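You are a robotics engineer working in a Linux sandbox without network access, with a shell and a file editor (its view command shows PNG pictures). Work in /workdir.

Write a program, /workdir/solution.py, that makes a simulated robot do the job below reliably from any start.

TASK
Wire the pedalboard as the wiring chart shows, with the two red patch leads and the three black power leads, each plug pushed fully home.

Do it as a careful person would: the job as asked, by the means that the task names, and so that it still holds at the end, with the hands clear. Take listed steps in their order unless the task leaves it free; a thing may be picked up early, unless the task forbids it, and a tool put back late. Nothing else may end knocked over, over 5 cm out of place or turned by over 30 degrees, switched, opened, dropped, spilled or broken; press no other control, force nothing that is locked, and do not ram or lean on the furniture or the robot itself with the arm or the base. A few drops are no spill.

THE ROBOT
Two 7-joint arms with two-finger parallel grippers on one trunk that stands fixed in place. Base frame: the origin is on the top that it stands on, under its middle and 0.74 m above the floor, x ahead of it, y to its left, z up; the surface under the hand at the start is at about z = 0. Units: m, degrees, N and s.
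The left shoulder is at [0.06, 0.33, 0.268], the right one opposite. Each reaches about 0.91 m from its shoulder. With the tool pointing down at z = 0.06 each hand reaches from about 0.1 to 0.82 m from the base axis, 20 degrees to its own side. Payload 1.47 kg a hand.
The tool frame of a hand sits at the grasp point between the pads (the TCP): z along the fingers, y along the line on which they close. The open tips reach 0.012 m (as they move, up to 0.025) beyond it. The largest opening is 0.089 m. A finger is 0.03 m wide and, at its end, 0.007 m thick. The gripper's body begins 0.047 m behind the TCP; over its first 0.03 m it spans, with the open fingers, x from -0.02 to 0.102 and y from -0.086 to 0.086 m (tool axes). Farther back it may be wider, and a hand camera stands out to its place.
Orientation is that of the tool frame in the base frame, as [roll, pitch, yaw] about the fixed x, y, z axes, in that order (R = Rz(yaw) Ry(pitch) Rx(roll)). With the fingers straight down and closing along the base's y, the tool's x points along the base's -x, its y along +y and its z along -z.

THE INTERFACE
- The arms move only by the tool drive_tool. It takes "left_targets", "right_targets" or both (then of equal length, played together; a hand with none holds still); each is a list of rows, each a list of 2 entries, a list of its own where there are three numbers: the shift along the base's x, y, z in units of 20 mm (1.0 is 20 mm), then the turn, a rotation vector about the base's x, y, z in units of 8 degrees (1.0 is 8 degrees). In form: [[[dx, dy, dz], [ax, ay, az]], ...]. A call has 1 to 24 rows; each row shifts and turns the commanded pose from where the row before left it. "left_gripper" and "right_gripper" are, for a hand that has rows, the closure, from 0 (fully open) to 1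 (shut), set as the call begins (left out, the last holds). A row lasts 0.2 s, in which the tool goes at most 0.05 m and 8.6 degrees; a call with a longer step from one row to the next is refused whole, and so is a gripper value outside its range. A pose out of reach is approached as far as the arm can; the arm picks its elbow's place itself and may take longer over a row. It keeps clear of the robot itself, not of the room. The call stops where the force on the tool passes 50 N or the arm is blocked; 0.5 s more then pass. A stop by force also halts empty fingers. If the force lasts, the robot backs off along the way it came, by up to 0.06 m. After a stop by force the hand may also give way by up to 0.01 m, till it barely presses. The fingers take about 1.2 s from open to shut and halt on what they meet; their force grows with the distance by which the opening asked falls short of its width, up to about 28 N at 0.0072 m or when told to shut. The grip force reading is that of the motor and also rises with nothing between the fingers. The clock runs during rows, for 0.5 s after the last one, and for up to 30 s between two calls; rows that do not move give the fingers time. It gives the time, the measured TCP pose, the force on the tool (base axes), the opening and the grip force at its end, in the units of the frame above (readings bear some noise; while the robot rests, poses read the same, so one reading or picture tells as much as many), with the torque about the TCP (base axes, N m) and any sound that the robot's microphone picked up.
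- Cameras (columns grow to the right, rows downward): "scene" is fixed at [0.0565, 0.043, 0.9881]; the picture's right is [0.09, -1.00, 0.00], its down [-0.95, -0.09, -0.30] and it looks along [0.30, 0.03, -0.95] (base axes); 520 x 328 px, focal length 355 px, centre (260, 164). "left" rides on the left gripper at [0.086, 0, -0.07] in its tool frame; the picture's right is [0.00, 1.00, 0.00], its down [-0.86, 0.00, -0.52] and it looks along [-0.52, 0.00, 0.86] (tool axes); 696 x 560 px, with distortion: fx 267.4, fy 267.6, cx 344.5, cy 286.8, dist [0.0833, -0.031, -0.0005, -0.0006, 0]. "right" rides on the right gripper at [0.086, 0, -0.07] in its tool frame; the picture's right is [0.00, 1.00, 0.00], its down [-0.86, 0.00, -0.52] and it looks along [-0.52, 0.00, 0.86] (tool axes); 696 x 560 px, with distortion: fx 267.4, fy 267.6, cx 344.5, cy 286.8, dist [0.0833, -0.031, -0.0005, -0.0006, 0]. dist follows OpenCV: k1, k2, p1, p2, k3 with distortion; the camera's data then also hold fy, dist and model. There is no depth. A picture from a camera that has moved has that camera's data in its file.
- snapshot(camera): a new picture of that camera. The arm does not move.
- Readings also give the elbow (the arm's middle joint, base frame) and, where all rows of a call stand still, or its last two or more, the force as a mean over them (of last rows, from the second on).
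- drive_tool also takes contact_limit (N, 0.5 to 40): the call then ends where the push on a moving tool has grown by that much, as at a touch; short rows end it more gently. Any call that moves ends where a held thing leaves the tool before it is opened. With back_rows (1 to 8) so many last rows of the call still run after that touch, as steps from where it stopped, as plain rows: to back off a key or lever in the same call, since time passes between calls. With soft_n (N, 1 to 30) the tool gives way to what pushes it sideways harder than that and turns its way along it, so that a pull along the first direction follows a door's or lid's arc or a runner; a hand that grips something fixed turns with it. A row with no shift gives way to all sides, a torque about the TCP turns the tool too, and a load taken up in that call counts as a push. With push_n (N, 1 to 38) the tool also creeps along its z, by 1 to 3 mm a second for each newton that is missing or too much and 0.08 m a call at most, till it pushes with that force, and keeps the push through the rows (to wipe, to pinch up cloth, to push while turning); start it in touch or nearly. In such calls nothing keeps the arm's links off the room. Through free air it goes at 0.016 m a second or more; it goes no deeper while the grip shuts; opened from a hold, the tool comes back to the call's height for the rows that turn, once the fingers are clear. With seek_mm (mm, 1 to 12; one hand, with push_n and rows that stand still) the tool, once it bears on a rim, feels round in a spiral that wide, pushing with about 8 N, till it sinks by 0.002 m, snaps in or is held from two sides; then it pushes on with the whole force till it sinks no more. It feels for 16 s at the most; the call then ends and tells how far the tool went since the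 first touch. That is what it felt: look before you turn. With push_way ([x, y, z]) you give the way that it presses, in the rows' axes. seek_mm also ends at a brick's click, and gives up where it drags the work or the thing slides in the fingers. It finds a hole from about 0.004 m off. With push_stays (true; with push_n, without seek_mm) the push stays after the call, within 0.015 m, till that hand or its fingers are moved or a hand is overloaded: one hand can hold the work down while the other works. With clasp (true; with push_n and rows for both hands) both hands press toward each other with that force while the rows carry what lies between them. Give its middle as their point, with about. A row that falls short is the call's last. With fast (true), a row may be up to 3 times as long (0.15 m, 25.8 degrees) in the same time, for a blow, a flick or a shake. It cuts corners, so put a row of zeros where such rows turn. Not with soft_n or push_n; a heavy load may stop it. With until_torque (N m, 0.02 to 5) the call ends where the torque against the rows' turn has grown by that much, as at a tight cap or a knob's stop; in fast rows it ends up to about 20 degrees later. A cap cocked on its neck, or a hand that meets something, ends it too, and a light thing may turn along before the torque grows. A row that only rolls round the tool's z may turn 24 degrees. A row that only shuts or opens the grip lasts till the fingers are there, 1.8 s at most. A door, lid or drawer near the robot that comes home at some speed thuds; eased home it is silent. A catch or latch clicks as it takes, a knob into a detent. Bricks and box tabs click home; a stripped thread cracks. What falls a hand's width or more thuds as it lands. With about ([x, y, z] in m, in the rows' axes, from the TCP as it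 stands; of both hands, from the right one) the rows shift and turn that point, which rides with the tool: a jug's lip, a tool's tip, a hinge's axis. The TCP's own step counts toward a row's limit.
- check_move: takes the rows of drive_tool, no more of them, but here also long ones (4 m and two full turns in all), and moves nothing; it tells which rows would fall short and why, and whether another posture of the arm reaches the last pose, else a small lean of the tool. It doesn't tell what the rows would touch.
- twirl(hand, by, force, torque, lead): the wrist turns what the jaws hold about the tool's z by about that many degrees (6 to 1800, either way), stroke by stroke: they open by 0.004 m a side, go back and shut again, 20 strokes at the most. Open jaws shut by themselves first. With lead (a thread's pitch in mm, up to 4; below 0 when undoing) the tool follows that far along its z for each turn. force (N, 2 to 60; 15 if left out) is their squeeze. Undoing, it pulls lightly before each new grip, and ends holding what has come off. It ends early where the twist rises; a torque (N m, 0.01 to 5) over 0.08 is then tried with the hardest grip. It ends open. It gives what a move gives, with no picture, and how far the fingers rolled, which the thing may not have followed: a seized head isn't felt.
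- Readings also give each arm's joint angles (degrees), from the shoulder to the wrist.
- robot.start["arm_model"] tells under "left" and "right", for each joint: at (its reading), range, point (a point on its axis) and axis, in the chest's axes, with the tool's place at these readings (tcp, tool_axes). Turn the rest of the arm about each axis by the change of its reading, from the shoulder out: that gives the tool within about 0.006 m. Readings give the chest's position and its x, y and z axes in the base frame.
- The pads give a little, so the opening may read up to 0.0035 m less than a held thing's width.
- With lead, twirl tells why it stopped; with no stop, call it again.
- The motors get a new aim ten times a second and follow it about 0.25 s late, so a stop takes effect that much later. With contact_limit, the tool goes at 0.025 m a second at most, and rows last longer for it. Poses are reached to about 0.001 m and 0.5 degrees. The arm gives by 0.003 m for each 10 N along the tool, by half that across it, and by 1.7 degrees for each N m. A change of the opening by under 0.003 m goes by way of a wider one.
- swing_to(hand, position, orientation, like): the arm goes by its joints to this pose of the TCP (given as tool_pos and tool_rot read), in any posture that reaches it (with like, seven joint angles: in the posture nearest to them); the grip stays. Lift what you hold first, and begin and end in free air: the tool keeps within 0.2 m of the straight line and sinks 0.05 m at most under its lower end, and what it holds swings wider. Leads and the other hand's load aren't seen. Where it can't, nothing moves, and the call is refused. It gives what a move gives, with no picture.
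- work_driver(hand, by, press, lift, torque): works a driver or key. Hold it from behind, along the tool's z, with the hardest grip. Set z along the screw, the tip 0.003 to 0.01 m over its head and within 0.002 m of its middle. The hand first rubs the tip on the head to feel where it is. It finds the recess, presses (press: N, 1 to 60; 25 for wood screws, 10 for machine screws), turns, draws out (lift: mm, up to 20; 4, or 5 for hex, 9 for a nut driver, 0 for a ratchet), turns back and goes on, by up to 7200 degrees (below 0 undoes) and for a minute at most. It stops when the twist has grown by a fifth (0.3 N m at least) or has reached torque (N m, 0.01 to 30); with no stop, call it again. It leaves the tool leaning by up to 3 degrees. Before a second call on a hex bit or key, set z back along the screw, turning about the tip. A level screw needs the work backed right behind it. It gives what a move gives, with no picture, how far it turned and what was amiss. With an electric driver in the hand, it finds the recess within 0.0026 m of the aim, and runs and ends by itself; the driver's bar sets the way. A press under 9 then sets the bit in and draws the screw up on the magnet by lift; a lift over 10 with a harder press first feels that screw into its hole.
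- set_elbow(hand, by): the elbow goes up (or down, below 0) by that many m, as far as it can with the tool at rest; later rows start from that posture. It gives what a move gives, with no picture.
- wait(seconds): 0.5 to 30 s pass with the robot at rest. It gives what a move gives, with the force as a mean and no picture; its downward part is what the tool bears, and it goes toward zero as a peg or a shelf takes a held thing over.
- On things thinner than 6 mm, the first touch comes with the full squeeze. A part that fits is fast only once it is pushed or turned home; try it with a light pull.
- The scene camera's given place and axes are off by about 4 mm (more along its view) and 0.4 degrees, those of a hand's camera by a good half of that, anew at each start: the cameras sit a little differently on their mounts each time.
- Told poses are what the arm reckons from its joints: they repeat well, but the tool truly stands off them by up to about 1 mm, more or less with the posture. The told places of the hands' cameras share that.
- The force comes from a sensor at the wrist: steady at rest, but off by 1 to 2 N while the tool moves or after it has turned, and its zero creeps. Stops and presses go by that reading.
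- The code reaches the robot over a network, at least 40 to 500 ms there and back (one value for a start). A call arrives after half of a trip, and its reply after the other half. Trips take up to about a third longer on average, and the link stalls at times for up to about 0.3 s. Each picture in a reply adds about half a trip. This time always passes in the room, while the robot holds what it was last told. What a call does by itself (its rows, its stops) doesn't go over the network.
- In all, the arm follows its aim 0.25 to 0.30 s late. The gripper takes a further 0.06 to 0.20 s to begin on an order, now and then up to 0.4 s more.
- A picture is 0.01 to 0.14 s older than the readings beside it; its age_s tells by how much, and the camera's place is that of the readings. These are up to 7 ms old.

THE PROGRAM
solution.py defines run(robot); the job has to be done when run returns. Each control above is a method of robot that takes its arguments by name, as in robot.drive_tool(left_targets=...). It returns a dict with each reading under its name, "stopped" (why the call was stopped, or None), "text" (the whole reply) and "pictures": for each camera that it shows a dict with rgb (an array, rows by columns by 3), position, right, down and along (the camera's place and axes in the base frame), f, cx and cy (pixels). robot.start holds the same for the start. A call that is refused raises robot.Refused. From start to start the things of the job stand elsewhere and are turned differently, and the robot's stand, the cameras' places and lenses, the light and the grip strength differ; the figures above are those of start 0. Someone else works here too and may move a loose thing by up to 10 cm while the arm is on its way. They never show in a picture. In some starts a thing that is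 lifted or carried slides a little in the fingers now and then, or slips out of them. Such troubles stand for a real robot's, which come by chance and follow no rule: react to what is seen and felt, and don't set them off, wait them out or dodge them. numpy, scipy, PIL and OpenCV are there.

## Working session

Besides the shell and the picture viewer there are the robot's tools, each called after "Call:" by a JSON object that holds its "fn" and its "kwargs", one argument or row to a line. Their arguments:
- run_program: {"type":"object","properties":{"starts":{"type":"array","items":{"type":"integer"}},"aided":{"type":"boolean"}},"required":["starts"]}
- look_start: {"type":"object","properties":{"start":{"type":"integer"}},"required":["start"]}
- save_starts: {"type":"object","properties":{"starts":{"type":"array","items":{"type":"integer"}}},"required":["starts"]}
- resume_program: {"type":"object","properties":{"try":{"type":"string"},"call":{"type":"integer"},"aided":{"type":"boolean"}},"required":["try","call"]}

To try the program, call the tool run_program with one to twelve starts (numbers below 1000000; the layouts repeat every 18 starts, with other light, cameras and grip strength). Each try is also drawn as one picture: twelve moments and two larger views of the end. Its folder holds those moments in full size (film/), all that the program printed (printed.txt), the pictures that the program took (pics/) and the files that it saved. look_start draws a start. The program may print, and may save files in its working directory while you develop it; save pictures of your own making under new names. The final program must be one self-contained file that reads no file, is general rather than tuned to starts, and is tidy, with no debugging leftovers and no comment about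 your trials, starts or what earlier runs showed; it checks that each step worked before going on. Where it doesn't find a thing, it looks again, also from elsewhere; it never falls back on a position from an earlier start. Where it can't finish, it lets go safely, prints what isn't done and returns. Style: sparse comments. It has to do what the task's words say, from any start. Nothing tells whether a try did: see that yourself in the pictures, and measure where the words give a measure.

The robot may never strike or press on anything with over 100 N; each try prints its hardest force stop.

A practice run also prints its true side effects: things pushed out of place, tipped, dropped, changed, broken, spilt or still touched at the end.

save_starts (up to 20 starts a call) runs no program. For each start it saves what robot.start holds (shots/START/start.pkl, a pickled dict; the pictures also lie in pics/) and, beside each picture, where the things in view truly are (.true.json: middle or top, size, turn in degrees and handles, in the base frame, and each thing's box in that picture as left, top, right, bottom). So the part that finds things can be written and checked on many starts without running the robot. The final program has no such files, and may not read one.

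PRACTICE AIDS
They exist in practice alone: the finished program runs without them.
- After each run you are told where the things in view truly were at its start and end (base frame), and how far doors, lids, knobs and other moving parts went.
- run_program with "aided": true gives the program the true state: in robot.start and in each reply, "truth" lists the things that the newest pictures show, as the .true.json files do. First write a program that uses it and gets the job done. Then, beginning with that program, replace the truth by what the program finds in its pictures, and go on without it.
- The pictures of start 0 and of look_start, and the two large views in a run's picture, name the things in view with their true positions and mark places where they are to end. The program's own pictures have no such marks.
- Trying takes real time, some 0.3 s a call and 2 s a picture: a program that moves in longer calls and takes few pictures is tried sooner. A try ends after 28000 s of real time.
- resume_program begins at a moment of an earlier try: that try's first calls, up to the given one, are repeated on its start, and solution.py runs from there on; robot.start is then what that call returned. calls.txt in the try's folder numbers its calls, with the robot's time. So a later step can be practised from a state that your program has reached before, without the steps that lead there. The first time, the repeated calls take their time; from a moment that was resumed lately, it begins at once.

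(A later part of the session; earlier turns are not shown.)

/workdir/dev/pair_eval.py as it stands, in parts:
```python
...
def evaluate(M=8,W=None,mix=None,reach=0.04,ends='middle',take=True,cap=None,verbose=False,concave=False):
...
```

```bash
cd /workdir && cat dev/pair_eval.py && cat dev/pair_cache.py && cat dev/t_2023.py
```

```text
exec(open('/workdir/dev/lib.py').read())
EV={f.split('/')[-1][:-4]:L(f) for f in sorted(glob.glob('/workdir/cache/*.pkl'))}
KN={'red':PATCH,'black':POWER}
def evaluate(M=8,W=None,mix=None,reach=0.04,ends='middle',take=True,cap=None,verbose=False,concave=False):
    rows=[]
    for run,events in EV.items():
        mem={'red':[],'black':[]}; last={}; 
        for e in events:
            for name,k in e['kinds'].items():
                kind=KN[name]; plugs=[Plug(kind,*p) for p in k['plugs']]; n=len(plugs); count=k['count']
                if take and name in last:
                    lp,ll,lseated=last[name]
                    for p in plugs:
                        if p.jack is not None and p.jack not in lseated and p.jack in e['moves'] and len(lp):
                            t=lp[np.argmin(np.linalg.norm(ll[:,:2]-e['moves'][p.jack],axis=1))]
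                            mem[name]=[([p if q is t else q for q in g],r) for g,r in mem[name]]
                C=k['one'] if mix is None else np.minimum(k['one'],k['both']+mix)
                if cap: C=np.minimum(C,cap[0]+cap[1]*(C-cap[0]))
                def apart(a,b):
                    if a is None or b is None: return 0.5
                    d=np.linalg.norm(a.middle-b.middle) if ends=='middle' else (np.linalg.norm(a.front-b.front)+np.linalg.norm(a.tail-b.tail))/2
                    return min(d/reach,1)**(0.5 if concave else 1)
                def prior(es): return min((r+M*min(apart(es[0],g[0])+apart(es[1],g[1]),apart(es[0],g[1])+apart(es[1],g[0])) for g,r in mem[name]),default=0)
                E={(a,):[plugs[a],None] for a in range(n)}
                E.update({(a,b):[plugs[a],plugs[b]] for a,b in itertools.combinations(range(n),2) if plugs[a].jack is None or plugs[b].jack is None})
                price={}
                for key,es in E.items():
                    c=C[key] if len(key)==2 else k['single'][key[0]]+50*any(k['one'][key[0],b]<k['single'][key[0]]+10 for b in range(n) if b!=key[0])
                    price[key]=c+sum(45 if p is None else 60*(1-p.score) for p in es)+prior(es)
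                seated={a for a in range(n) if plugs[a].jack is not None}
                ch=[]
                for size in range(count+1):
                    for keys in itertools.combinations(price,size):
                        u=sum(keys,())
                        if len(set(u))==len(u): ch.append((sum(map(price.get,keys))+150*(count-size)+1000*len(seated-set(u)),keys))
                ch.sort(key=lambda c:c[0]); best=ch[0]
                reg={}
                for t,keys in ch:
                    for key in keys: reg.setdefault(key,t-best[0])
                mem[name]=[(E[key],0) for key in best[1]] if W is None else [(E[key],W*r) for key,r in reg.items() if W*r<2*M]
                last[name]=(plugs,k['local'],e['seated'])
                ids=k['ids']
                if ids is not None:
                    cross=lambda keys: any(len(q)==2 and min(ids[q[0]],ids[q[1]])>=0 and ids[q[0]]//2!=ids[q[1]]//2 for q in keys)
                    false=sum(ids[a]<0 for q in best[1] for a in q)
                    lone=sum(len(q)==1 and ids[q[0]]>=0 and (ids[q[0]]^1) in ids for q in best[1])
                    good=min((t for t,keys in ch if not cross(keys)),default=999); bad=min((t for t,keys in ch if cross(keys)),default=1e4)
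                    rows.append((bad-good,false,lone,run,e['n'],name,len(seated),ids,best[1]))
    m=np.array([r[0] for r in rows])
    print(dict(M=M,W=W,mix=mix,reach=reach,ends=ends,cap=cap,concave=concave),'n',len(m),'wrong',(m<0).sum(),'<10',(m<10).sum(),'<25',(m<25).sum(),'<50',(m<50).sum(),'false',sum(r[1]>0 for r in rows),'lone',sum(r[2]>0 for r in rows),np.sort(m)[:8].round(),flush=True)
    if verbose:
        for r in sorted(rows,key=lambda r:r[0])[:verbose]: print('   ',round(r[0]),*r[1:])
    return rows
exec(open('/workdir/dev/replay.py').read())
import re
def note(*a): pass
def nodes(steps,keep=30):
    out=[]
    for count in range(0,len(steps),2):
        places,ways,costs,_=steps[count]
        order=np.argsort(costs)
        cells=np.c_[places/0.004,wrap(ways)/0.4][order].round()@[1e6,1e3,1]
        best=order[np.sort(np.unique(cells,return_index=True)[1])[:keep]]
        out.append(np.c_[0*best+count,best,places[best],ways[best],costs[best]])
    return np.concatenate(out).astype(np.float32)
def join(T,a,b):
    full=T.kind.cable/TRACE_STEP
    apart=np.hypot(a[:,None,2]-b[:,2],a[:,None,3]-b[:,3])/TRACE_STEP
    base=a[:,None,5]+b[:,5]+(((a[:,None,0]+b[:,0]+apart)/full-1)/0.04)**2+0.5*apart
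    i,j=np.unravel_index(np.argpartition(base.ravel(),40000)[:40000],base.shape)
    gap=b[j,2:4]-a[i,2:4]; way=np.arctan2(gap[:,1],gap[:,0])
    miss=sample(T.cost,(a[i,2:4]+np.linspace(0.1,0.9,5)[:,None,None]*gap-T.corner)/T.CELL,0.7).mean(axis=0)
    total=base[i,j]+miss*apart[i,j]+2.4*(abs(wrap(way-a[i,4]))+abs(wrap(way-b[j,4]-np.pi)))
    return total.min()
def event(J,views,truth):
    out={}
    loose={k:[] for k in KINDS}
    for kind in KINDS:
        links=[j for of,*j in J.open_links() if of is kind]
        if not links: continue
        for v in views: loose[kind]+=[p for p in find_plugs(v,J.board,kind,J.board.world([-0.14,0,0]),(0.28,0.46),0.35) if not J.is_seated(v,p)]
        plugs=[J.plug_in(j) for js in links for j in js if j in J.seated]
        for p in sorted(loose[kind],key=lambda p:-p.score):
            if len(plugs)<2*len(links)+2 and not any(overlap(p,o) for o in plugs if o.jack is None): plugs.append(p)
        T=Tracer(views,J.board,kind); n=len(plugs); one=np.zeros((n,n)); both=np.zeros((n,n)); single=np.zeros(n); N=[]
        for a,p in enumerate(plugs):
            st=Tracer._grow(T,p); T._grow=lambda _,st=st: st
            ls=T.leads_from(p,plugs); one[a]=[l.cost for l in ls[:-1]]; single[a]=ls[-1].cost; N.append(nodes(st))
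        for a,b in itertools.combinations(range(n),2): both[a,b]=both[b,a]=join(T,N[a],N[b])
        ids=None
        if truth:
            tp=true_plugs(truth,kind)
            if len(tp)==(4 if kind is PATCH else 6):
                ids=[]
                for p in plugs:
                    d=[np.linalg.norm((centre_of(p)-t)[:2]) for t in tp]; ids.append(int(np.argmin(d)) if min(d)<0.022 else -1)
        out[kind.name]=dict(plugs=[(p.front,p.yaw,p.score,p.jack) for p in plugs],one=np.minimum(one,one.T),both=both,single=single,ids=ids,count=len(links),local=J.board.local([p.middle for p in plugs]) if plugs else None)
    return out
if __name__=='__main__':
  os.makedirs('cache',exist_ok=True)
  for run in sys.argv[1:]:
    run=run.rstrip('/'); lines=open(run+'/log.txt').read().split('\n'); events=[]; n=None; extra=[]; prev=''; moves={}
    for l in lines:
        m=re.search(r'\[(\d+)\] snapshot \w+ (\w+)',l)
        if m and m.group(2)=='overview': n=int(m.group(1)); extra=[]
        elif m and m.group(2) in('find_leads',): extra.append(int(m.group(1)))
        m=re.match(r'MOVE (\w+) (\d+) \[\s*([-\d.]+)\s+([-\d.]+)\]',l)
        if m: moves[int(m.group(2))]=np.array([float(m.group(3)),float(m.group(4))])/1000
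        if l.startswith('lead ') and not prev.startswith('lead '):
            J=job_at(run,n); v=J.views[0]; views=[v]+[SV(pic(run,k)) for k in extra]
            t=views[0].p['truth']; t=t['things'] if isinstance(t,dict) else t
            events.append(dict(run=run,n=n,moves=dict(moves),seated=list(J.seated),kinds=event(J,views,t)))
        prev=l
    pickle.dump(events,open('cache/'+run.split('/')[-1]+'.pkl','wb')); print(run,len(events),flush=True)
exec(open('/workdir/dev/replay.py').read())
D='runs/037_start2023/pics/'
def JV(n,gap=0.0216,d=D):
    j=json.load(open(d+n+'.json')); j['rgb']=cv2.imread(d+n+'.png')[...,::-1]
    return View(j,gap)
def job(n,seated,leads=[],d=D,layout=7):
    v=JV(n,d=d); r=R(); r.start=L('shots/%d/start.pkl'%layout); J=Job(r)
    J.board,m=fit_board([v],rough_board([v])); J.links=LINKS; J.seated=seated; J.views=[v]; J.leads=leads
    J.look_from=lambda *a,**k: v
    return J,v
if __name__=='__main__':
    ims=[]; leads=[]
    for n,seated in (('035_left',{}),('073_left',{7:POWER}),('110_right',{7:POWER,10:POWER}),('146_right',{7:POWER,10:POWER,8:POWER})):
        J,v=job(n,seated,leads); print(n); J.find_leads(); leads=J.leads
        ims+= [bgr(v.rgb)[130:470,80:620],draw_leads(J,v)[130:470,80:620]]
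    mont(ims,2,'v/a.png',1.5)
```

```bash
cd /workdir && cat src/60_job.py
```

```text
class Setback(Exception):
    """A step didn't work; the job goes on from a new look."""


class OutOfReach(Setback):
    pass


class Job:
    LOOK_GAP = 0.022
    PARK = {hand: Pose(np.array([0.23, side * 0.31, 0.52]), side * 0.5) for hand, side in SIDES.items()}

    def __init__(self, robot):
        self.arms = Arms(robot)
        self.hand = "left"
        self.board = None
        self.links = []
        self.seated = {}
        self.leads = []
        self.views = []
        self.held = None
        self.entries = []
        self.attempts = []
        self.barred = []
        self.unset = list(HANDS)
        self.snags = 0
        self.clearings = 0
        self.corrected = []
        self.loose = {}
        self.in_doubt = False

    # Moving

    def move(self, *waypoints, **options):
        if not self.arms.move(self.hand, *waypoints, **options):
            raise Setback(f"the {self.hand} hand didn't get there: {self.arms.reading['stopped']}")

    def carry(self, *waypoints, rest=0):
        """Moves a held lead, stopping if it catches. After each catch a little more pull is allowed."""
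        if not self.arms.move(self.hand, *waypoints, step=0.02, rest=rest, loaded=True, contact_limit=min(6 + 2 * self.snags, 14)):
            self.snags += 1
            self.in_doubt = True
            raise Setback(f"the lead caught or slipped: {self.arms.reading['stopped']}")

    def swing(self, pose, joints):
        here = self.arms.aim[self.hand]
        if here.place[2] < SWING_Z - 0.02:
            self.arms.move(self.hand, at_height(here, SWING_Z), gap=self.LOOK_GAP)
        return self.arms.swing(self.hand, pose, joints)

    def park(self):
        goal = self.PARK[self.hand]
        if np.linalg.norm(self.arms.aim[self.hand].place - goal.place) > 0.02:
            if not self.swing(goal, self.arms.chains[self.hand].posture([goal], None)[0]):
                self.arms.move(self.hand, Pose(goal.place, self.arms.aim[self.hand].yaw))

    def use(self, hand):
        if hand != self.hand:
            self.park()
            self.hand = hand

    def options(self, ways, hands):
        """Each (hand, joint angles, way) with which one of these ways can be followed, the easiest first."""
        found = []
        for hand, (rank, way) in itertools.product(hands, enumerate(ways)):
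            joints, cost = self.arms.chains[hand].posture(way, self.board)
            if cost < OUT_OF_REACH:
                found.append((cost + 0.3 * abs(way[-1].yaw - way[0].yaw) + 0.3 * (hand != self.hand) + 0.1 * rank, hand, joints, way))
        if len(ways[0]) > 1: note("options", [(round(c, 2), h, np.degrees(j).round().astype(int).tolist(), round(np.degrees(w[-1].yaw - w[0].yaw))) for c, h, j, w in found])
        return [option[1:] for option in sorted(found, key=lambda option: option[0])]

    def choose_hand(self, ways, hands=HANDS):
        options = self.options(ways, hands)
        if not options:
            raise OutOfReach("a lead is out of reach")
        self.use(options[0][0])

    def begin(self, ways, hands=HANDS):
        """Swings a hand to the start of one of these ways, in a posture from which it can follow the rest."""
        for hand, joints, way in self.options(ways, hands):
            self.use(hand)
            if self.swing(way[0], joints) and (len(way) == 1 or self.arms.can_follow(hand, way)):
                return
        raise OutOfReach("a place is out of reach")

    def look_from(self, place, yaw, pitch, hands=HANDS, turns=(0, 0.25, -0.25)):
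        self.begin([[Pose.putting(CAMERA_AT, np.array(place), yaw + turn, np.radians(pitch))] for turn in turns], hands)
        return self.arms.look(self.hand)

    # Looking

    def look_down(self, place, yaw):
        return self.look_from(place * [1, 1, 0] + 0.23 * UP, yaw, -13, [self.hand], (0, 0.8, -0.8, 1.6, -1.6, 2.4, -2.4))

    def find_board(self):
        views = []
        for place, pitch in (([0.30, 0, 0.46], -8), ([0.26, 0.12, 0.46], -14), ([0.26, -0.15, 0.46], -14), ([0.36, 0, 0.5], 0)):
            views.append(self.look_from(place, 0.0, pitch))
            board, match = fit_board(views, rough_board(views))
            if match > 0.64:
                self.board = board
                return
        raise Setback("the pedalboard wasn't found")

    def read_links(self):
        for place, pitch in (([-0.04, 0, 0.335], 46), ([-0.08, 0, 0.30], 48), ([0.0, 0, 0.36], 38), ([-0.05, 0.06, 0.34], 46),
                             ([-0.05, -0.06, 0.34], 46), ([-0.13, 0, 0.34], 46)):
            self.links = read_chart(self.look_from(self.board.world(place), self.board.yaw, pitch)) or []
            if self.links:
                return
        raise Setback("the wiring chart couldn't be read")

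    def set_camera(self):
        """The fingers' outline tells how the camera sits across its view, the length of the row of jacks how it sits along it."""
        hand, shift = self.hand, self.arms.camera_shift[self.hand]
        views = [self.look_from(self.board.world(place), self.board.yaw, -20, [hand])
                 for place in ([-0.22, 0.04, 0.24], [-0.2, -0.04, 0.23], [-0.175, 0.0, 0.22])]
        fits = np.mean([view.finger_fit(self.arms.gap(hand)) for view in views], axis=0)
        note("fingers", hand, np.round(SHIFTS[np.argmax(fits, axis=1), :2] * 1000, 1).tolist(), fits.max(axis=1).round(2))
        if fits.max(axis=1).min() > 0.15:
            shift[:] = SHIFTS[np.argmax(fits, axis=1)].mean(axis=0)
        for place in ([-0.17, 0, 0.23], [-0.2, 0.02, 0.25]):
            view = self.look_from(self.board.world(place), self.board.yaw, 15, [hand])
            board, jacks, depth = fit_jacks(view, fit_board([view], self.board)[0], self.empty_jacks(), 0.012, 0.004)
            if len(jacks) >= 7:
                self.board, shift[2] = board, depth
                note("camera", self.hand, np.round(self.arms.camera_shift[self.hand] * 1000, 1), jacks)
                return

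    def prepare(self):
        """Does what is left to do of reading the chart and setting the cameras."""
        if not self.links:
            self.find_board()
            self.read_links()
        for hand in sorted(self.unset, key=lambda hand: hand != self.hand):
            self.use(hand)
            self.set_camera()
            self.unset.remove(hand)

    def empty_jacks(self):
        return [jack for jack in range(12) if jack not in self.seated]

    def open_links(self):
        return [(kind, a, b) for kind, a, b in self.links if a not in self.seated or b not in self.seated]

    def overview(self):
        """A view of the board and the table before it, with the board fitted to it."""
        for _ in range(3):
            view = self.look_from(self.board.world([-0.055, 0, 0.34]), self.board.yaw, -25)
            board, match = fit_board([view], self.board)
            if match < 0.64 or board.apart(self.board) > 0.012:
                self.find_board()
                continue
            self.board = board
            return view
        raise Setback("the pedalboard isn't where it was")

    def find_leads(self):
        """The leads that aren't wired yet, from as many views as it takes to see both ends of each."""
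        loose = {kind: [plug for plug in self.corrected if plug.kind is kind] for kind in KINDS}
        self.corrected = []
        for extra in ([], [(-0.11, 0.17), (-0.11, -0.17)]):
            self.views += [self.look_from(self.board.world([*place, 0.32]), self.board.yaw, -25) for place in extra]
            leads = []
            for kind in KINDS:
                links = [jacks for of, *jacks in self.open_links() if of is kind]
                if not links:
                    continue
                for view in self.views[-len(extra):]:
                    loose[kind] += [plug for plug in find_plugs(view, self.board, kind, self.board.world([-0.14, 0, 0]), (0.28, 0.46), 0.35)
                                    if not self.is_seated(view, plug)]
                plugs = [self.plug_in(jack) for jacks in links for jack in jacks if jack in self.seated]
                for plug in sorted(loose[kind], key=lambda plug: -plug.score):
                    if len(plugs) < 2 * len(links) + 2 and not any(overlap(plug, other) for other in plugs if other.jack is None):
                        plugs.append(plug)
                earlier = [lead for lead in self.leads if lead.kind is kind]
                leads += pair_up(Tracer(self.views, self.board, kind), plugs, len(links), earlier)
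            if len(leads) == len(self.open_links()) and all(end is not None for lead in leads for end in lead.ends):
                break
        self.leads = leads
        for lead in leads: note("lead", lead.kind.name, round(lead.cost, 1), *[None if e is None else (e.jack, np.round(self.board.local(e.middle)[:2] * 1000).tolist(), round(np.degrees(e.yaw - self.board.yaw)), round(e.score, 2)) for e in lead.ends])

    def plug_in(self, jack):
        return Plug(self.seated[jack], self.board.jack(jack), self.board.yaw, 1.0, jack)

    def is_seated(self, view, plug):
        """Whether what looks like a plug on the table is one in a jack."""
        raised = view.on_plane(plug.middle, JACK_Z)
        return any(np.linalg.norm(raised - self.plug_in(jack).at(-0.02)) < 0.014 for jack in self.seated)

    def nearest_view(self, place):
        return min(self.views, key=lambda view: np.linalg.norm(view.place - place) + (not view.sees(place)))

    # Planning

    def grip_for(self, plug, view=None):
        return plug_grip(view or self.nearest_view(plug.middle), self.board, self.seated, plug, self.entries)

    def hindrance(self, plug):
        if plug is None or times_near(plug.middle, self.attempts, 0.015) >= 3:
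            return AGAINST_BOARD
        return 0.0 if plug.jack is not None else self.grip_for(plug).risk

    def loops(self):
        return [loop_path(kind, a, b) for kind, a, b in self.links if a in self.seated or b in self.seated]

    def is_hindered(self, plug):
        """Whether a plug is hidden, against the board, or hard to grip for the wired leads that lie about it."""
        hindrance = self.hindrance(plug)
        return hindrance >= AGAINST_BOARD or (hindrance > 1.2 and cover(self.loops(), self.board.local(plug.middle)) > 0.3)

    def under_board(self, lead):
        """Which points of a loose lead's cable lie under the board. Once a lead has caught, its very edge counts too."""
        x, y, _ = self.board.local(lead.path).T
        margin = 0.008 if self.snags else -0.003
        on_table = all(end is not None and end.jack is None for end in lead.ends)
        return (x > PLATE_FRONT - margin) & (abs(y) < PLATE_HALF + margin) & on_table

    def next_plug(self, leads):
        """The lead to go on with, with the end to take in front, and that end's jack."""
        for lead in leads:
            taken = lead.seated_at()
            if taken is not None:
                mate = next(a + b - taken for _, a, b in self.links if taken in (a, b))
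                return lead if lead.ends[0].jack is None else lead.reversed(), mate
        untouched = [(kind, a, b) for kind, a, b in self.links if a not in self.seated and b not in self.seated]
        hindrances = [np.mean([min(self.hindrance(end), 1.5) for end in lead.ends]) for lead in leads]
        note("hindrances", np.round(hindrances, 2).tolist())
        return plan_order(self.board, leads, untouched, self.loops(), hindrances, self.barred)

    def home_pose(self, kind, jack, back):
        """The pose in which a plug, held as it was picked up, is fully home."""
        return Pose(self.board.jack(jack) - back * heading(self.board.yaw) + (GRIP_Z - kind.radius) * UP, self.board.yaw)

    def sight_pose(self, jack, side):
        return Pose(self.board.world([-0.02, JACK_ALONG[jack] + 0.03 * side, 0.13]), self.board.yaw, np.radians(10))

    def way_up(self, pose, tilt):
        """Up and out in front of the board. Rising backward with the pin down sheds a cable that lies on it."""
        back = -0.012 * heading(pose.yaw)
        lifted = at_height(pose, TRAVEL_Z).shifted(2 * back).turned(pitch=-tilt)
        clear = lifted.shifted(-max(self.board.local(lifted.place)[0] + 0.05, 0) * heading(self.board.yaw))
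        return [pose.shifted(0.04 * UP + back), lifted, clear]

    def way_in(self, kind, jack, back):
        """From the sight of a jack down to where the pin stands just before it."""
        ready = self.home_pose(kind, jack, back + kind.pin + 0.007)
        above = ready.shifted(-0.006 * heading(ready.yaw))
        return [at_height(above, TRAVEL_Z), above.shifted(0.02 * UP), ready]

    def way_free(self, pose):
        """Low over the table, away from the board and outward, with the plug turned to trail its cable."""
        yaw = self.board.yaw + np.sign(self.board.local(pose.place)[1]) * 2.7
        return [pose.shifted(0.008 * UP + distance * heading(yaw)).turned(share * wrap(yaw - pose.yaw))
                for distance, share in ((0, 0), (0.045, 1), (0.12, 1))]

    def ways_on(self, grip, onward, pinned):
        """The whole ways down to a plug, up with it and onward, for each sense in which the hand may turn."""
        ways = []
        for turn in (0, 2 * np.pi, -2 * np.pi):
            way = grip.turned(turn).way_down()
            if abs(way[0].yaw - onward[0].yaw) < 3.7:
                way += self.way_free(way[-1]) if pinned else []
                ways.append(way + self.way_up(way[-1], grip.tilt) + onward)
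        return ways

    # Handling

    def come_down(self, grip):
        """Sets the fingers down, slides them into place and shuts them. Returns the pose they shut in."""
        first, *others = grip.turned(np.pi * round((self.arms.aim[self.hand].yaw - grip.poses[0].yaw) / np.pi)).poses
        self.entries.append(first)
        self.move(first.shifted(0.02 * UP), gap=grip.opening, step=0.03)
        for goal, limit, slack in ((first.shifted(0.003 * UP), {"contact_limit": 4}, 0.0035), (first, {}, 0.0015)):
            self.arms.move(self.hand, goal, step=0.005, **limit)
            if self.arms.pose(self.hand).place[2] > goal.place[2] + slack:
                raise Setback("a finger came down on something")
        if others:
            self.move(*others, step=0.005, turn=0.02, contact_limit=8)
        self.arms.grip(self.hand, 0.0)
        return self.arms.pose(self.hand)

    def look_closely(self, plug):
        """The grip on a plug, as it looks from straight above."""
        view = self.look_down(plug.middle, plug.yaw)
        fits = [polish_plug(view, p) for p in find_plugs(view, self.board, plug.kind, plug.middle, (0.03, 0.03)) + [plug]]
        near = [p for p in fits if np.linalg.norm(p.middle - plug.middle) < 0.012 and p.score > 0.3]
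        if not near:
            raise Setback("the plug has moved")
        best = max(near, key=lambda p: p.score)
        seen = max((p for p in near if abs(wrap(p.yaw - plug.yaw)) < 0.3), key=lambda p: p.score, default=None)
< truncated lines 294-338 >
...  def holds(self, kind):
        return abs(self.arms.gap(self.hand) - 2 * kind.radius) < 0.0018

    def check_hold(self, kind):
        if not self.holds(kind):
            raise Setback("the plug isn't held")

    def sight_jack(self, jack, side):
        """Goes to above the jack, a little to one side, and fits the board there."""
        for offset in (side, -side):
            self.carry(self.sight_pose(jack, offset))
            board, jacks, _ = fit_jacks(self.arms.look(self.hand), self.board, self.empty_jacks())
            note("jacks", jack, jacks, np.round(self.board.local(board.jack(jack)) * 1000 - np.array([0, JACK_ALONG[jack], JACK_Z]) * 1000, 1), round(np.degrees(board.yaw - self.board.yaw), 2))
            if len(jacks) >= 3 or ((jack in jacks or len(jacks) == 2) and board.apart(self.board) < 0.005):
                self.board = board
                return
        raise Setback(f"the jack {JACK_NAMES[jack]} wasn't seen")

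    def depth(self, home):
        return (self.arms.pose(self.hand).place - home.place) @ heading(home.yaw)

    def push_home(self, kind, home, zero, most=19):
        """Pushes in short steps, giving way sideways, until the plug stands firm.

        Returns whether it snapped in, and whether the pin was felt to slide in the jack."""
        arms, hand, way = self.arms, self.hand, heading(home.yaw)
        snapped, rubbing = False, [np.inf]
        for _ in range(36):
            load = arms.force(hand) - zero
            push, depth = -load @ way, self.depth(home)
            sideways = load + push * way
            snapped |= arms.heard("snap")
            rubbing += [depth] * int(push > 1.5)
            note("push", np.round((arms.pose(hand).place - home.place) @ self.board.axes().T * 1000, 1), np.round(load @ self.board.axes().T, 1))
            if push > (14.5 if snapped else 13 if depth < -0.6 * kind.pin else most) or depth > 0.011:
                break
            advance = 0.003 if snapped else 0.002 if push > 3 or abs(depth + kind.pin) < 0.004 or depth > -0.005 else 0.004
            give = sideways * 0.00018 * (np.linalg.norm(sideways) > 1.5)
            arms.move(hand, arms.aim[hand].shifted(advance * way + give), loaded=True)
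        arms.move(hand, arms.aim[hand].shifted(sideways * 0.00015 - max(push, 0) * 0.00042 * way), loaded=True)
        return snapped, depth > max(min(rubbing) + 0.002, -0.6 * kind.pin)

    def is_in_hole(self, zero):
        """Whether the held plug's pin, once it no longer bears on anything ahead, is felt to be held from both sides."""
        here, loads = self.arms.aim[self.hand], []
        push = (zero - self.arms.force(self.hand)) @ heading(here.yaw)
        here = here.shifted(-max(0.003, 0.0008 * push) * heading(here.yaw))
        for side in (1, -1, 0):
            self.arms.move(self.hand, here.shifted(0.0018 * side * beside(here.yaw)), loaded=True)
            loads.append(self.arms.force(self.hand) @ beside(here.yaw))
        note("wiggle", np.round(loads, 1))
        return loads[1] - loads[0] > 3

    def insert(self, kind, jack, grip):
        """Brings the held plug before its jack and pushes it home; after a miss the hand feels for the hole.

        Returns whether it snapped in. If it didn't, the jack seems to have kept it all the same."""
        arms, hand = self.arms, self.hand
        home, way = self.home_pose(kind, jack, grip.back), heading(self.board.yaw)
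        # Fingers that slid into place may have pushed the plug ahead of them.
        *approach, ready = self.way_in(kind, jack, grip.back + 0.008 * (len(grip.poses) > 1))
        self.carry(*approach, ready, rest=1)
        arms.heard("snap")
        stopped_at = None
        for _ in range(2):
            self.check_hold(kind)
            zero = arms.force(hand)
            if stopped_at is not None:
                arms.move(hand, home.shifted((min(stopped_at, -kind.pin) - 0.003) * way), step=0.005, loaded=True)
                arms.move(hand, arms.aim[hand], push_n=8, seek_mm=5, push_way=way.tolist(), loaded=True)
            snapped, entered = self.push_home(kind, home, zero)
            if entered and not snapped and self.is_in_hole(zero):
                # The plug has slid or is cocked in the fingers: take it anew.
                arms.grip(hand, 2 * kind.radius + 0.006)
                arms.move(hand, arms.aim[hand].shifted(-0.005 * way), loaded=True)
                arms.grip(hand, 0.0)
                snapped = self.holds(kind) and self.push_home(kind, home, zero)[0]
            if snapped:
                return True
            stopped_at = self.depth(home)
            withdrawn = arms.move(hand, ready.shifted(-0.004 * way), ready, step=0.005, rest=1, loaded=True, contact_limit=8)
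            note("WITHDRAWN", withdrawn, round(1000 * stopped_at, 1), round(1000 * self.depth(home), 1))
            if arms.gap(hand) < 0.006 or (not withdrawn and self.depth(home) > -kind.pin):
                return False
            if stopped_at > 0 or not withdrawn:
                break
        raise Setback(f"the plug didn't go into {JACK_NAMES[jack]}")

    def let_go(self, opening):
        self.arms.grip(self.hand, opening)
        self.held = None
        self.arms.move(self.hand, self.arms.aim[self.hand].shifted(0.03 * UP), step=0.015)

    def plug(self, lead, jack):
        kind = lead.kind
        side = 1 if self.board.local(lead.ends[1].middle)[1] > JACK_ALONG[jack] else -1
        grip = self.pick_up(lead, [self.sight_pose(jack, side), *self.way_in(kind, jack, 0.024), self.home_pose(kind, jack, 0.01)])
        self.sight_jack(jack, side)
        self.check_hold(kind)
        self.in_doubt = not self.insert(kind, jack, grip)
        self.seated[jack] = kind
        self.snags = self.clearings = 0
        self.entries, self.attempts = [], []
        self.let_go(2 * kind.radius + 0.01)
        if self.in_doubt:
            self.views = [self.overview()]
            self.reseat(jack)

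    def lay_out(self, lead):
        """Lifts a whole lead by its first plug, which draws the other into the open, and lays it out straight."""
        goal = free_side(self.views[0], self.board, 1 if np.sin(lead.ends[0].yaw - self.board.yaw) > 0 else -1)
        x, y, _ = self.board.world([-0.22, 0, 0])
        onward = [Pose(np.array([max(x, 0.21), np.clip(y, -0.08, 0.08), lead.kind.cable + 0.05]), goal.yaw), goal.shifted(0.03 * UP)]
        note("lay out", np.round(self.board.local(lead.ends[0].middle)[:2] * 1000), "to", np.round(self.board.local(goal.place)[:2] * 1000), self.under_board(lead).sum())
        self.pick_up(lead, onward, self.under_board(lead).any())
        self.carry(*onward)
        self.arms.move(self.hand, goal.shifted(0.001 * UP), step=0.005, contact_limit=4)
        self.let_go(2 * lead.kind.radius + 0.01)

    def draw_out(self, lead):
        """Takes a lead by its cable and lays its first end down in a clear place."""
        view = self.nearest_view(lead.path[20])
        for grip in cable_grips(view, self.board, self.seated, lead, self.entries):
            start = grip.poses[0]
            self.entries.append(start)
            goal = free_place(view, self.board, lead, start, grip.back + lead.kind.relief + lead.kind.body / 2)
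            lift = (0.03 + 0.2 * grip.back) * UP
            way = [start.shifted(lift), goal.shifted(lift), goal.shifted(0.006 * UP)]
            ways = [[pose.turned(turn) for pose in grip.way_down() + way] for turn in (0, np.pi)]
            try:
                self.choose_hand(ways)
                grip = centred(self.look_down(start.place, start.yaw), lead.kind, grip)
                if grip is not None:
                    self.begin(ways)
                    break
            except OutOfReach:
                pass
        else:
            raise Setback("a cable offers no grip")
        note("draw out", np.round(self.board.local(grip.poses[0].place) * 1000), round(np.degrees(grip.poses[0].yaw - self.board.yaw)), "centred", round(1000 * np.linalg.norm(grip.poses[0].place - start.place)), "back", round(grip.back, 3), "risk", round(grip.risk, 2), "to", np.round(self.board.local(goal.place) * 1000), round(np.degrees(goal.yaw - self.board.yaw)))
        turn = self.come_down(grip).yaw - start.yaw
        if self.arms.gap(self.hand) < 0.001:
            raise Setback("the cable isn't held")
        self.in_doubt = not self.arms.move(self.hand, *(pose.turned(turn) for pose in way), step=0.005, contact_limit=5, loaded=True)
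        self.let_go(0.02)
        self.arms.move(self.hand, self.arms.aim[self.hand].shifted(0.06 * UP), gap=0.06, step=0.005, contact_limit=5)

    def clear(self, lead):
        """Gets a lead whose end is hidden, hemmed in or pinned out into the open: by its better plug, or else by its cable."""
        def difficulty(way):
            return self.is_hindered(way.ends[0]), np.argmax(self.under_board(way)), self.hindrance(way.ends[0])

        self.clearings += 1
        better, worse = sorted((lead, lead.reversed()), key=difficulty)
        if lead.seated_at() is None and not self.is_hindered(better.ends[0]) and self.clearings % 3:
            try:
                return self.lay_out(better)
            except OutOfReach:
                pass
        self.draw_out(worse)

    def recover(self):
        """Lays a held plug down in a clear place, or lets go where the hand is, and lifts the hand clear."""
        here = self.arms.aim[self.hand]
        if self.held is not None and self.arms.gap(self.hand) > 0.006:
            lead, start = self.held
            goal = free_place(self.nearest_view(start.place), self.board, lead, start, 0.005)
            for limit in (6, 12):
                height = np.clip(self.arms.aim[self.hand].place[2], 0.08, 0.2)
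                way = [at_height(self.arms.aim[self.hand], height), at_height(goal, height), goal.shifted(0.02 * UP)]
                if self.arms.move(self.hand, *way, step=0.02, contact_limit=limit, loaded=True):
                    self.arms.move(self.hand, goal.shifted(0.001 * UP), step=0.005, contact_limit=4)
                    break
        if self.held is not None or here.place[2] < SWING_Z - 0.02:
            self.let_go(max(self.arms.gap(self.hand) + 0.006, 0.016))

    def reseat(self, jack):
        """Grips the plug in a jack and pushes it home. If the fingers find none, the jack counts as empty."""
        kind = self.seated[jack]
        home = self.home_pose(kind, jack, 0.021)
        self.choose_hand([[at_height(home, SWING_Z), home.shifted(-kind.pin * heading(home.yaw)), home]])
        view = self.look_down(self.plug_in(jack).at(-HOME_LENGTH), self.board.yaw)
        length, drift = shoulder(view, self.board, jack, kind) or (HOME_LENGTH + 0.003, 0.0)
        note("reseat", jack, round(1000 * (length - HOME_LENGTH), 1), round(1000 * drift, 1))
        home = home.shifted(drift * beside(home.yaw))
        start = home.shifted(min(HOME_LENGTH - length, 0) * heading(home.yaw))
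        self.begin([[at_height(start, SWING_Z), start, home]], [self.hand])
        self.move(start.shifted(0.025 * UP), gap=2 * kind.radius + 0.01)
        self.move(start, step=0.004, rest=1, contact_limit=5)
        zero = self.arms.force(self.hand)
        self.arms.grip(self.hand, 0.0)
        if self.arms.gap(self.hand) < 0.006:
            del self.seated[jack]
        else:
            self.push_home(kind, home, zero, 14.5)
        self.let_go(2 * kind.radius + 0.01)

    def loose_plugs(self):
        """Looks down on the row from close by. Returns the jacks whose plugs don't seem home, with how far they stand out."""
        outs = {}
        for side in (1, -1):
            view = self.look_from(self.board.world([-HOME_LENGTH, side * 0.1, 0.25]), self.board.yaw, -25, [self.hand])
            seen = standing_out(view, self.board, self.seated)
            note("stands", {j: round(float(o) * 1000, 1) for j, o in seen.items()})
            outs.update({jack: seen.get(jack, kind.pin) for jack, kind in self.seated.items() if side * JACK_ALONG[jack] > 0})
        return {jack: out for jack, out in outs.items() if out > 0.0011}

    def step(self):
        """Puts one plug in. A lead that can't be taken as it lies is cleared first, unless that has failed too often."""
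        self.find_leads()
        if not self.leads:
            raise Setback("no lead was found")
        stuck = [lead for lead in self.leads if any(map(self.is_hindered, lead.ends)) or self.under_board(lead).any()]
        ready = [lead for lead in self.leads if lead not in stuck]
        if stuck and (not ready or (self.clearings < 4 and all(lead.seated_at() is None for lead in ready))):
            lead = stuck[self.clearings // 3 % len(stuck)]
            note("MOVE", lead.kind.name, None, [None if e is None else np.round(self.board.local(e.middle)[:2] * 1000).tolist() for e in lead.ends])
            return self.clear(lead)
        while True:
            lead, jack = self.next_plug(ready)
            note("MOVE", lead.kind.name, jack, np.round(self.board.local(lead.ends[0].middle)[:2] * 1000))
            if is_barred(lead.ends[0], jack, self.barred):
                return self.draw_out(lead)
            try:
                return self.plug(lead, jack)
            except OutOfReach:
                self.barred.append((lead.ends[0].middle, jack))

    def wire(self):
        for hand in HANDS:
            self.arms.grip(hand, self.LOOK_GAP)
        self.use("right")
        pushed = []
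        for _ in range(60):
            try:
                self.prepare()
                self.views = [self.overview()]
                self.in_doubt |= self.arms.heard("pop")
                if self.open_links() and not (self.in_doubt and self.seated):
                    self.in_doubt, pushed = False, []
                    self.step()
                    continue
                self.loose = self.loose_plugs()
                due = [jack for jack, out in self.loose.items() if pushed.count(jack) < (3 if out > HOME_WITHIN else 1)]
                if due:
                    pushed.append(due[0])
                    self.reseat(due[0])
                elif self.open_links():
                    self.in_doubt = False
                else:
                    return
            except Setback as setback:
                print("Trying again:", setback)
                note("SETBACK", setback)
                self.recover()


def run(robot):
    job = Job(robot)
    try:
        job.wire()
    except robot.Refused as refusal:
        print("Stopped:", refusal)
        job.recover()
    job.park()
    if not job.links:
        print("Not done: the wiring chart wasn't read, so no lead is wired")
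    for kind, a, b in job.open_links():
        print(f"Not done: the {kind.name} lead from {JACK_NAMES[a]} to {JACK_NAMES[b]}")
    for jack, out in job.loose.items():
        if out > HOME_WITHIN and jack in job.seated:
            print(f"Not done: the plug in {JACK_NAMES[jack]} doesn't look fully home")
```

```bash
cd /workdir && cat > dev/t_tune.py <<'E'
exec(open('/workdir/dev/pair_eval.py').read())
for M in (20,30,45,60):
    for W in (None,0.35,0.6,1.0):
        evaluate(M=M,W=W)
evaluate(M=30,W=0.6,ends='both')
evaluate(M=45,W=0.6,ends='both')
evaluate(M=45,W=0.6,concave=True)
evaluate(M=45,W=0.6,reach=0.06)
evaluate(M=45,W=0.6,reach=0.025)
E
timeout 500 python dev/t_tune.py
```

```text
{'M': 20, 'W': None, 'mix': None, 'reach': 0.04, 'ends': 'middle', 'cap': None, 'concave': False} n 880 wrong 0 <10 4 <25 24 <50 127 false 18 lone 11 [ 5.  7.  9.  9. 11. 12. 18. 18.]
{'M': 20, 'W': 0.35, 'mix': None, 'reach': 0.04, 'ends': 'middle', 'cap': None, 'concave': False} n 880 wrong 0 <10 37 <25 63 <50 135 false 24 lone 8 [3. 5. 7. 8. 8. 8. 8. 8.]
{'M': 20, 'W': 0.6, 'mix': None, 'reach': 0.04, 'ends': 'middle', 'cap': None, 'concave': False} n 880 wrong 0 <10 4 <25 29 <50 129 false 23 lone 9 [ 5.  7.  9.  9. 11. 12. 12. 15.]
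{'M': 20, 'W': 1.0, 'mix': None, 'reach': 0.04, 'ends': 'middle', 'cap': None, 'concave': False} n 880 wrong 0 <10 4 <25 26 <50 127 false 22 lone 9 [ 5.  7.  9.  9. 11. 12. 16. 18.]
{'M': 30, 'W': None, 'mix': None, 'reach': 0.04, 'ends': 'middle', 'cap': None, 'concave': False} n 880 wrong 0 <10 3 <25 10 <50 82 false 0 lone 8 [ 4.  5. 10. 11. 13. 15. 22. 23.]
{'M': 30, 'W': 0.35, 'mix': None, 'reach': 0.04, 'ends': 'middle', 'cap': None, 'concave': False} n 880 wrong 0 <10 30 <25 56 <50 122 false 20 lone 7 [4. 5. 6. 8. 8. 8. 8. 8.]
{'M': 30, 'W': 0.6, 'mix': None, 'reach': 0.04, 'ends': 'middle', 'cap': None, 'concave': False} n 880 wrong 0 <10 3 <25 15 <50 88 false 17 lone 8 [ 4.  5. 10. 11. 13. 14. 15. 15.]
{'M': 30, 'W': 1.0, 'mix': None, 'reach': 0.04, 'ends': 'middle', 'cap': None, 'concave': False} n 880 wrong 0 <10 3 <25 11 <50 76 false 15 lone 8 [ 4.  5. 10. 11. 13. 15. 15. 21.]
{'M': 45, 'W': None, 'mix': None, 'reach': 0.04, 'ends': 'middle', 'cap': None, 'concave': False} n 880 wrong 0 <10 1 <25 8 <50 43 false 0 lone 9 [ 5. 11. 13. 13. 22. 23. 23. 24.]
{'M': 45, 'W': 0.35, 'mix': None, 'reach': 0.04, 'ends': 'middle', 'cap': None, 'concave': False} n 880 wrong 0 <10 28 <25 56 <50 120 false 12 lone 9 [4. 5. 8. 8. 8. 8. 8. 8.]
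{'M': 45, 'W': 0.6, 'mix': None, 'reach': 0.04, 'ends': 'middle', 'cap': None, 'concave': False} n 880 wrong 0 <10 2 <25 11 <50 62 false 6 lone 9 [ 4.  5. 11. 11. 13. 13. 20. 22.]
{'M': 45, 'W': 1.0, 'mix': None, 'reach': 0.04, 'ends': 'middle', 'cap': None, 'concave': False} n 880 wrong 0 <10 2 <25 10 <50 49 false 0 lone 9 [ 4.  5. 11. 13. 13. 17. 22. 23.]
{'M': 60, 'W': None, 'mix': None, 'reach': 0.04, 'ends': 'middle', 'cap': None, 'concave': False} n 880 wrong 0 <10 2 <25 8 <50 40 false 0 lone 8 [ 5. 10. 11. 14. 17. 22. 23. 24.]
{'M': 60, 'W': 0.35, 'mix': None, 'reach': 0.04, 'ends': 'middle', 'cap': None, 'concave': False} n 880 wrong 1 <10 29 <25 55 <50 119 false 1 lone 7 [-10.   5.   8.   8.   8.   8.   8.   8.]
{'M': 60, 'W': 0.6, 'mix': None, 'reach': 0.04, 'ends': 'middle', 'cap': None, 'concave': False} n 880 wrong 1 <10 3 <25 12 <50 52 false 0 lone 7 [-10.   5.  10.  11.  14.  14.  17.  21.]
{'M': 60, 'W': 1.0, 'mix': None, 'reach': 0.04, 'ends': 'middle', 'cap': None, 'concave': False} n 880 wrong 1 <10 3 <25 11 <50 43 false 0 lone 7 [-10.   5.  10.  11.  14.  17.  17.  21.]
{'M': 30, 'W': 0.6, 'mix': None, 'reach': 0.04, 'ends': 'both', 'cap': None, 'concave': False} n 880 wrong 0 <10 3 <25 15 <50 90 false 17 lone 9 [ 4.  5.  7. 11. 12. 13. 14. 14.]
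{'M': 45, 'W': 0.6, 'mix': None, 'reach': 0.04, 'ends': 'both', 'cap': None, 'concave': False} n 880 wrong 0 <10 3 <25 12 <50 62 false 6 lone 9 [ 4.  5.  9. 11. 11. 13. 15. 22.]
{'M': 45, 'W': 0.6, 'mix': None, 'reach': 0.04, 'ends': 'middle', 'cap': None, 'concave': True} n 880 wrong 0 <10 2 <25 14 <50 72 false 0 lone 11 [ 5.  7. 11. 13. 13. 16. 19. 20.]
{'M': 45, 'W': 0.6, 'mix': None, 'reach': 0.06, 'ends': 'middle', 'cap': None, 'concave': False} n 880 wrong 0 <10 4 <25 12 <50 62 false 9 lone 7 [ 2.  4.  5.  6. 11. 12. 13. 14.]
{'M': 45, 'W': 0.6, 'mix': None, 'reach': 0.025, 'ends': 'middle', 'cap': None, 'concave': False} n 880 wrong 0 <10 2 <25 16 <50 77 false 6 lone 10 [ 4.  5. 11. 11. 11. 13. 15. 18.]
```

```bash
cd /workdir && sed -n 285,342p src/60_job.py; cat src/00_head.py; cat src/57_plan.py
```

```text
    def look_closely(self, plug):
        """The grip on a plug, as it looks from straight above."""
        view = self.look_down(plug.middle, plug.yaw)
        fits = [polish_plug(view, p) for p in find_plugs(view, self.board, plug.kind, plug.middle, (0.03, 0.03)) + [plug]]
        near = [p for p in fits if np.linalg.norm(p.middle - plug.middle) < 0.012 and p.score > 0.3]
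        if not near:
            raise Setback("the plug has moved")
        best = max(near, key=lambda p: p.score)
        seen = max((p for p in near if abs(wrap(p.yaw - plug.yaw)) < 0.3), key=lambda p: p.score, default=None)
        if seen is None or best.score > seen.score + 0.25:
            self.corrected = [replace(best, score=1.0)] * (best.score > 0.55)
            raise Setback("the plug lies otherwise than it seemed")
        grip = self.grip_for(seen, view)
        if grip.risk >= AGAINST_BOARD:
            raise Setback("the plug lies against the board")
        note("hover", np.round((seen.middle - plug.middle) * 1000, 1), round(np.degrees(wrap(seen.yaw - plug.yaw)), 1), round(seen.score, 2), "back", grip.back, "open", grip.opening, "entry", round(1000 * (grip.poses[0].place - grip.poses[-1].place) @ heading(seen.yaw)), "roll", round(np.degrees(grip.poses[0].roll)), "risk", round(grip.risk, 2), "tilt", grip.tilt)
        return grip

    def pick_up(self, lead, onward, pinned=False):
        """Lifts a lead's first plug with a hand that can also take it onward. Returns the grip."""
        plug = lead.ends[0]
        hands = [hand for hand, side in SIDES.items() if not pinned or side * self.board.local(plug.middle)[1] >= 0]
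        self.choose_hand(self.ways_on(self.grip_for(plug), onward, pinned), hands)
        self.attempts.append(plug.middle)
        grip = self.look_closely(plug)
        self.begin(self.ways_on(grip, onward, pinned), hands)
        pose = self.come_down(grip)
        self.check_hold(plug.kind)
        self.held = lead, pose
        if pinned:
            pose = self.work_free(pose)
        self.carry(*self.way_up(pose, grip.tilt))
        self.check_hold(plug.kind)
        return grip

    def work_free(self, pose):
        """The other hand braces the board while this one pulls a cable out from under it. Returns where it ends."""
        puller, board, way = self.hand, self.board, self.way_free(pose)
        along = board.local(pose.place)[1] - 0.2 * SIDES[puller]
        brace = Pose(board.world([-0.021, along, 0.075]), board.yaw)
        self.hand = next(hand for hand in HANDS if hand != puller)
        try:
            self.begin([[at_height(brace, SWING_Z), brace]], [self.hand])
            self.move(brace, gap=0.012, contact_limit=5)
            self.arms.move(self.hand, brace, rest=8, push_n=12, push_way=heading(board.yaw).tolist(), push_stays=True, loaded=True)
            freed = self.arms.move(puller, *way, step=0.005, loaded=True, contact_limit=30)
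            self.arms.move(self.hand, brace.shifted(-0.01 * heading(board.yaw)), step=0.01)
        finally:
            self.use(puller)
        if not freed:
            raise Setback("the cable is still caught under the board")
        return way[-1]

    def holds(self, kind):
        return abs(self.arms.gap(self.hand) - 2 * kind.radius) < 0.0018

    def check_hold(self, kind):
        if not self.holds(kind):
"""Wires the pedalboard as its chart shows: reads the chart, traces the leads, plugs them in."""
import itertools
from dataclasses import dataclass, replace
from functools import cached_property

import cv2
import numpy as np
from scipy import ndimage
from scipy.optimize import least_squares, minimize
from scipy.spatial.transform import Rotation

UP = np.array([0.0, 0.0, 1.0])
SIDES = {"left": 1, "right": -1}
HANDS = tuple(SIDES)

BOXES = ("TUNER", "ECHO", "SUPPLY", "FUZZ")
BOX_PITCH, BOX_WIDTH, BOX_DEPTH = 0.115, 0.099, 0.110
BOX_FOOT, BOX_TOP, KNOB_TOP = 0.020, 0.064, 0.078
JACK_PITCH, JACK_Z = 0.033, 0.035
JACK_ALONG = np.array([(1.5 - b) * BOX_PITCH + (1 - j) * JACK_PITCH for b in range(4) for j in range(3)])
JACK_NAMES = [f"{box} {port}" for box in BOXES
              for port in (("9 V", "12 V", "18 V") if box == "SUPPLY" else ("IN", "DC", "OUT"))]
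PLATE_FRONT, PLATE_BACK, PLATE_HALF = -0.007, 0.121, 0.240

TRUNK_FOOT = 0.055
GRIP_Z, TRAVEL_Z, SWING_Z = 0.0262, 0.11, 0.16
CAMERA_AT = np.array([0.086, 0.0, -0.07])
CAMERA_AXES = np.array([[0.0, 1.0, 0.0], [-0.856, 0.0, -0.517], [-0.517, 0.0, 0.856]])
TIP_SEEN, JACK_SEEN = -0.001, 0.0026
SHIFTS = np.array([(x, y, 0) for x in np.linspace(-0.005, 0.005, 51) for y in np.linspace(-0.005, 0.005, 51)])
# Takes a colour, relative to the table's, apart into wood, red and grey.
UNMIX = np.linalg.inv([[1, 1, 1], [1, 0.3, 0.33], [1, 1.17, 1.54]]).astype(np.float32)


@dataclass(frozen=True)
class Kind:
    name: str
    layer: int
    radius: float
    body: float
    pin: float
    cable: float
    cable_radius: float
    relief: float = 0.010


PATCH = Kind("red", 0, 0.007, 0.030, 0.028, 0.428, 0.0023)
POWER = Kind("black", 1, 0.0055, 0.028, 0.010, 0.331, 0.0018)
KINDS = (PATCH, POWER)


def heading(yaw):
    return np.array([np.cos(yaw), np.sin(yaw), 0.0])


def beside(yaw):
    return np.array([-np.sin(yaw), np.cos(yaw), 0.0])


def wrap(angle):
    return (angle + np.pi) % (2 * np.pi) - np.pi


def ramp(x, zero, one):
    return np.clip((x - zero) / (one - zero), 0, 1).astype(np.float32)


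def sample(image, uv, outside=0.0):
    """Bilinear lookup at pixel places of any shape (..., 2)."""
    flat = np.asarray(uv, np.float32).reshape(-1, 2)
    padded = np.zeros((-(-len(flat) // 1024) * 1024, 2), np.float32)
    padded[:len(flat)] = flat
    values = cv2.remap(image, padded.reshape(-1, 1024, 2), None, cv2.INTER_LINEAR, borderValue=(outside,) * 4)
    return values.reshape(len(padded), -1)[:len(flat)].reshape(np.shape(uv)[:-1] + image.shape[2:])




def loop_path(kind, a, b):
    """About where a lead lies once it joins these jacks, in the board's axes."""
    left, right = sorted(JACK_ALONG[[a, b]])
    depth = 0.054 + (kind.cable - right + left) / 2
    corners = [(0, left), (0.04 - depth, left), (-depth, left + 0.04), (-depth, right - 0.04), (0.04 - depth, right), (0, right)]
    return np.concatenate([np.linspace(start, end, 20) for start, end in zip(corners, corners[1:])])


def cover(paths, place):
    """From 0 to 1: how likely one of these cables is to lie over a plug at this place."""
    return max((ramp(np.linalg.norm(path - place[:2], axis=1).min(), 0.045, 0.02) for path in paths), default=0.0)


def trapping(path, loop, link):
    """How badly a loop traps a lead that lies on this path and will make this link: most near the board, and if it has to double back."""
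    total = 0.0
    for leg in loop[[0, -1], 1]:
        crossings = path[1:][np.diff(path[:, 1] > leg), 0]
        if len(crossings):
            offsets = JACK_ALONG[list(link[1:])] - leg
            doubling = ramp(abs(offsets).min(), -0.05, 0.12) * (offsets.prod() > 0)
            total += ramp(crossings.max(), loop[:, 0].min() - 0.02, -0.03) ** 2 * (0.4 + 1.5 * doubling)
    return total


def is_barred(plug, jack, barred):
    return times_near(plug.middle, [place for place, goal in barred if goal == jack], 0.01) > 0


def first_step(board, lead, link, loops, barred):
    """The best way to begin a link with this lead: its cost, the lead with the end to take first in front, and that end's jack."""
    steps = []
    for way, (jack, mate) in itertools.product((lead, lead.reversed()), (link[1:], link[:0:-1])):
        here, there = board.local([end.middle for end in way.ends])[:, :2]
        tails = np.array([(-0.04, JACK_ALONG[jack]), (-0.04, JACK_ALONG[mate])])
        crossed = (here[1] - there[1]) * (tails[0, 1] - tails[1, 1]) < 0
        drag = max(np.linalg.norm(tails[0] - there) - 0.95 * lead.kind.cable, 0)
        left_at = there if drag < 0.02 else board.local(way.path[-min(round(drag / TRACE_STEP) - 4, len(way.path))])
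        stub = np.linspace((0, JACK_ALONG[jack]), (-0.08, JACK_ALONG[jack]), 9)
        cost = 1.5 * crossed + 1.2 * is_barred(way.ends[0], jack, barred) + 3 * drag + np.linalg.norm(tails - [here, there], axis=1).sum()
        cost += sum(trapping(board.local(lead.path), loop, link) for loop in loops)
        steps.append((cost + cover(loops + [stub], left_at) + 3 * (there[0] - here[0]), way, jack))
    return min(steps, key=lambda step: step[0])


def plan_order(board, leads, links, loops, hindrances, barred):
    """The lead and jack to go on with, chosen so that finished loops will hinder the later leads least."""
    count = range(len(leads))
    places = [board.local([end.middle for end in lead.ends]) for lead in leads]
    steps = {(k, link): first_step(board, leads[k], link, loops, barred) for k in count for link in links if link[0] is leads[k].kind}
    harms = {(k, link, sooner): 1.5 * sum(cover([loop_path(*sooner)], place) for place in places[k])
             + trapping(board.local(leads[k].path), loop_path(*sooner), link) for k, link in steps for sooner in links}

    def cost(chosen, order):
        total = hindrances[order[0]] + sum(steps[k, chosen[k]][0] for k in count)
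        total += sum(rank * places[k][:, 0].max() for rank, k in enumerate(order))
        return total + sum(harms[later, chosen[later], chosen[sooner]] for sooner, later in itertools.combinations(order, 2))

    choices = [chosen for chosen in itertools.permutations(links, len(leads)) if all((k, chosen[k]) in steps for k in count)]
    chosen, order = min(itertools.product(choices, itertools.permutations(count)), key=lambda plan: cost(*plan))
    note("plan", [(leads[k].kind.name, np.round(places[k][:, :2].ravel() * 1000).astype(int).tolist(), chosen[k][1:]) for k in order], round(cost(chosen, order), 2), [round(float(harms[b, chosen[b], chosen[a]]), 1) for a, b in itertools.combinations(order, 2)])
    return steps[order[0], chosen[order[0]]][1:]
```

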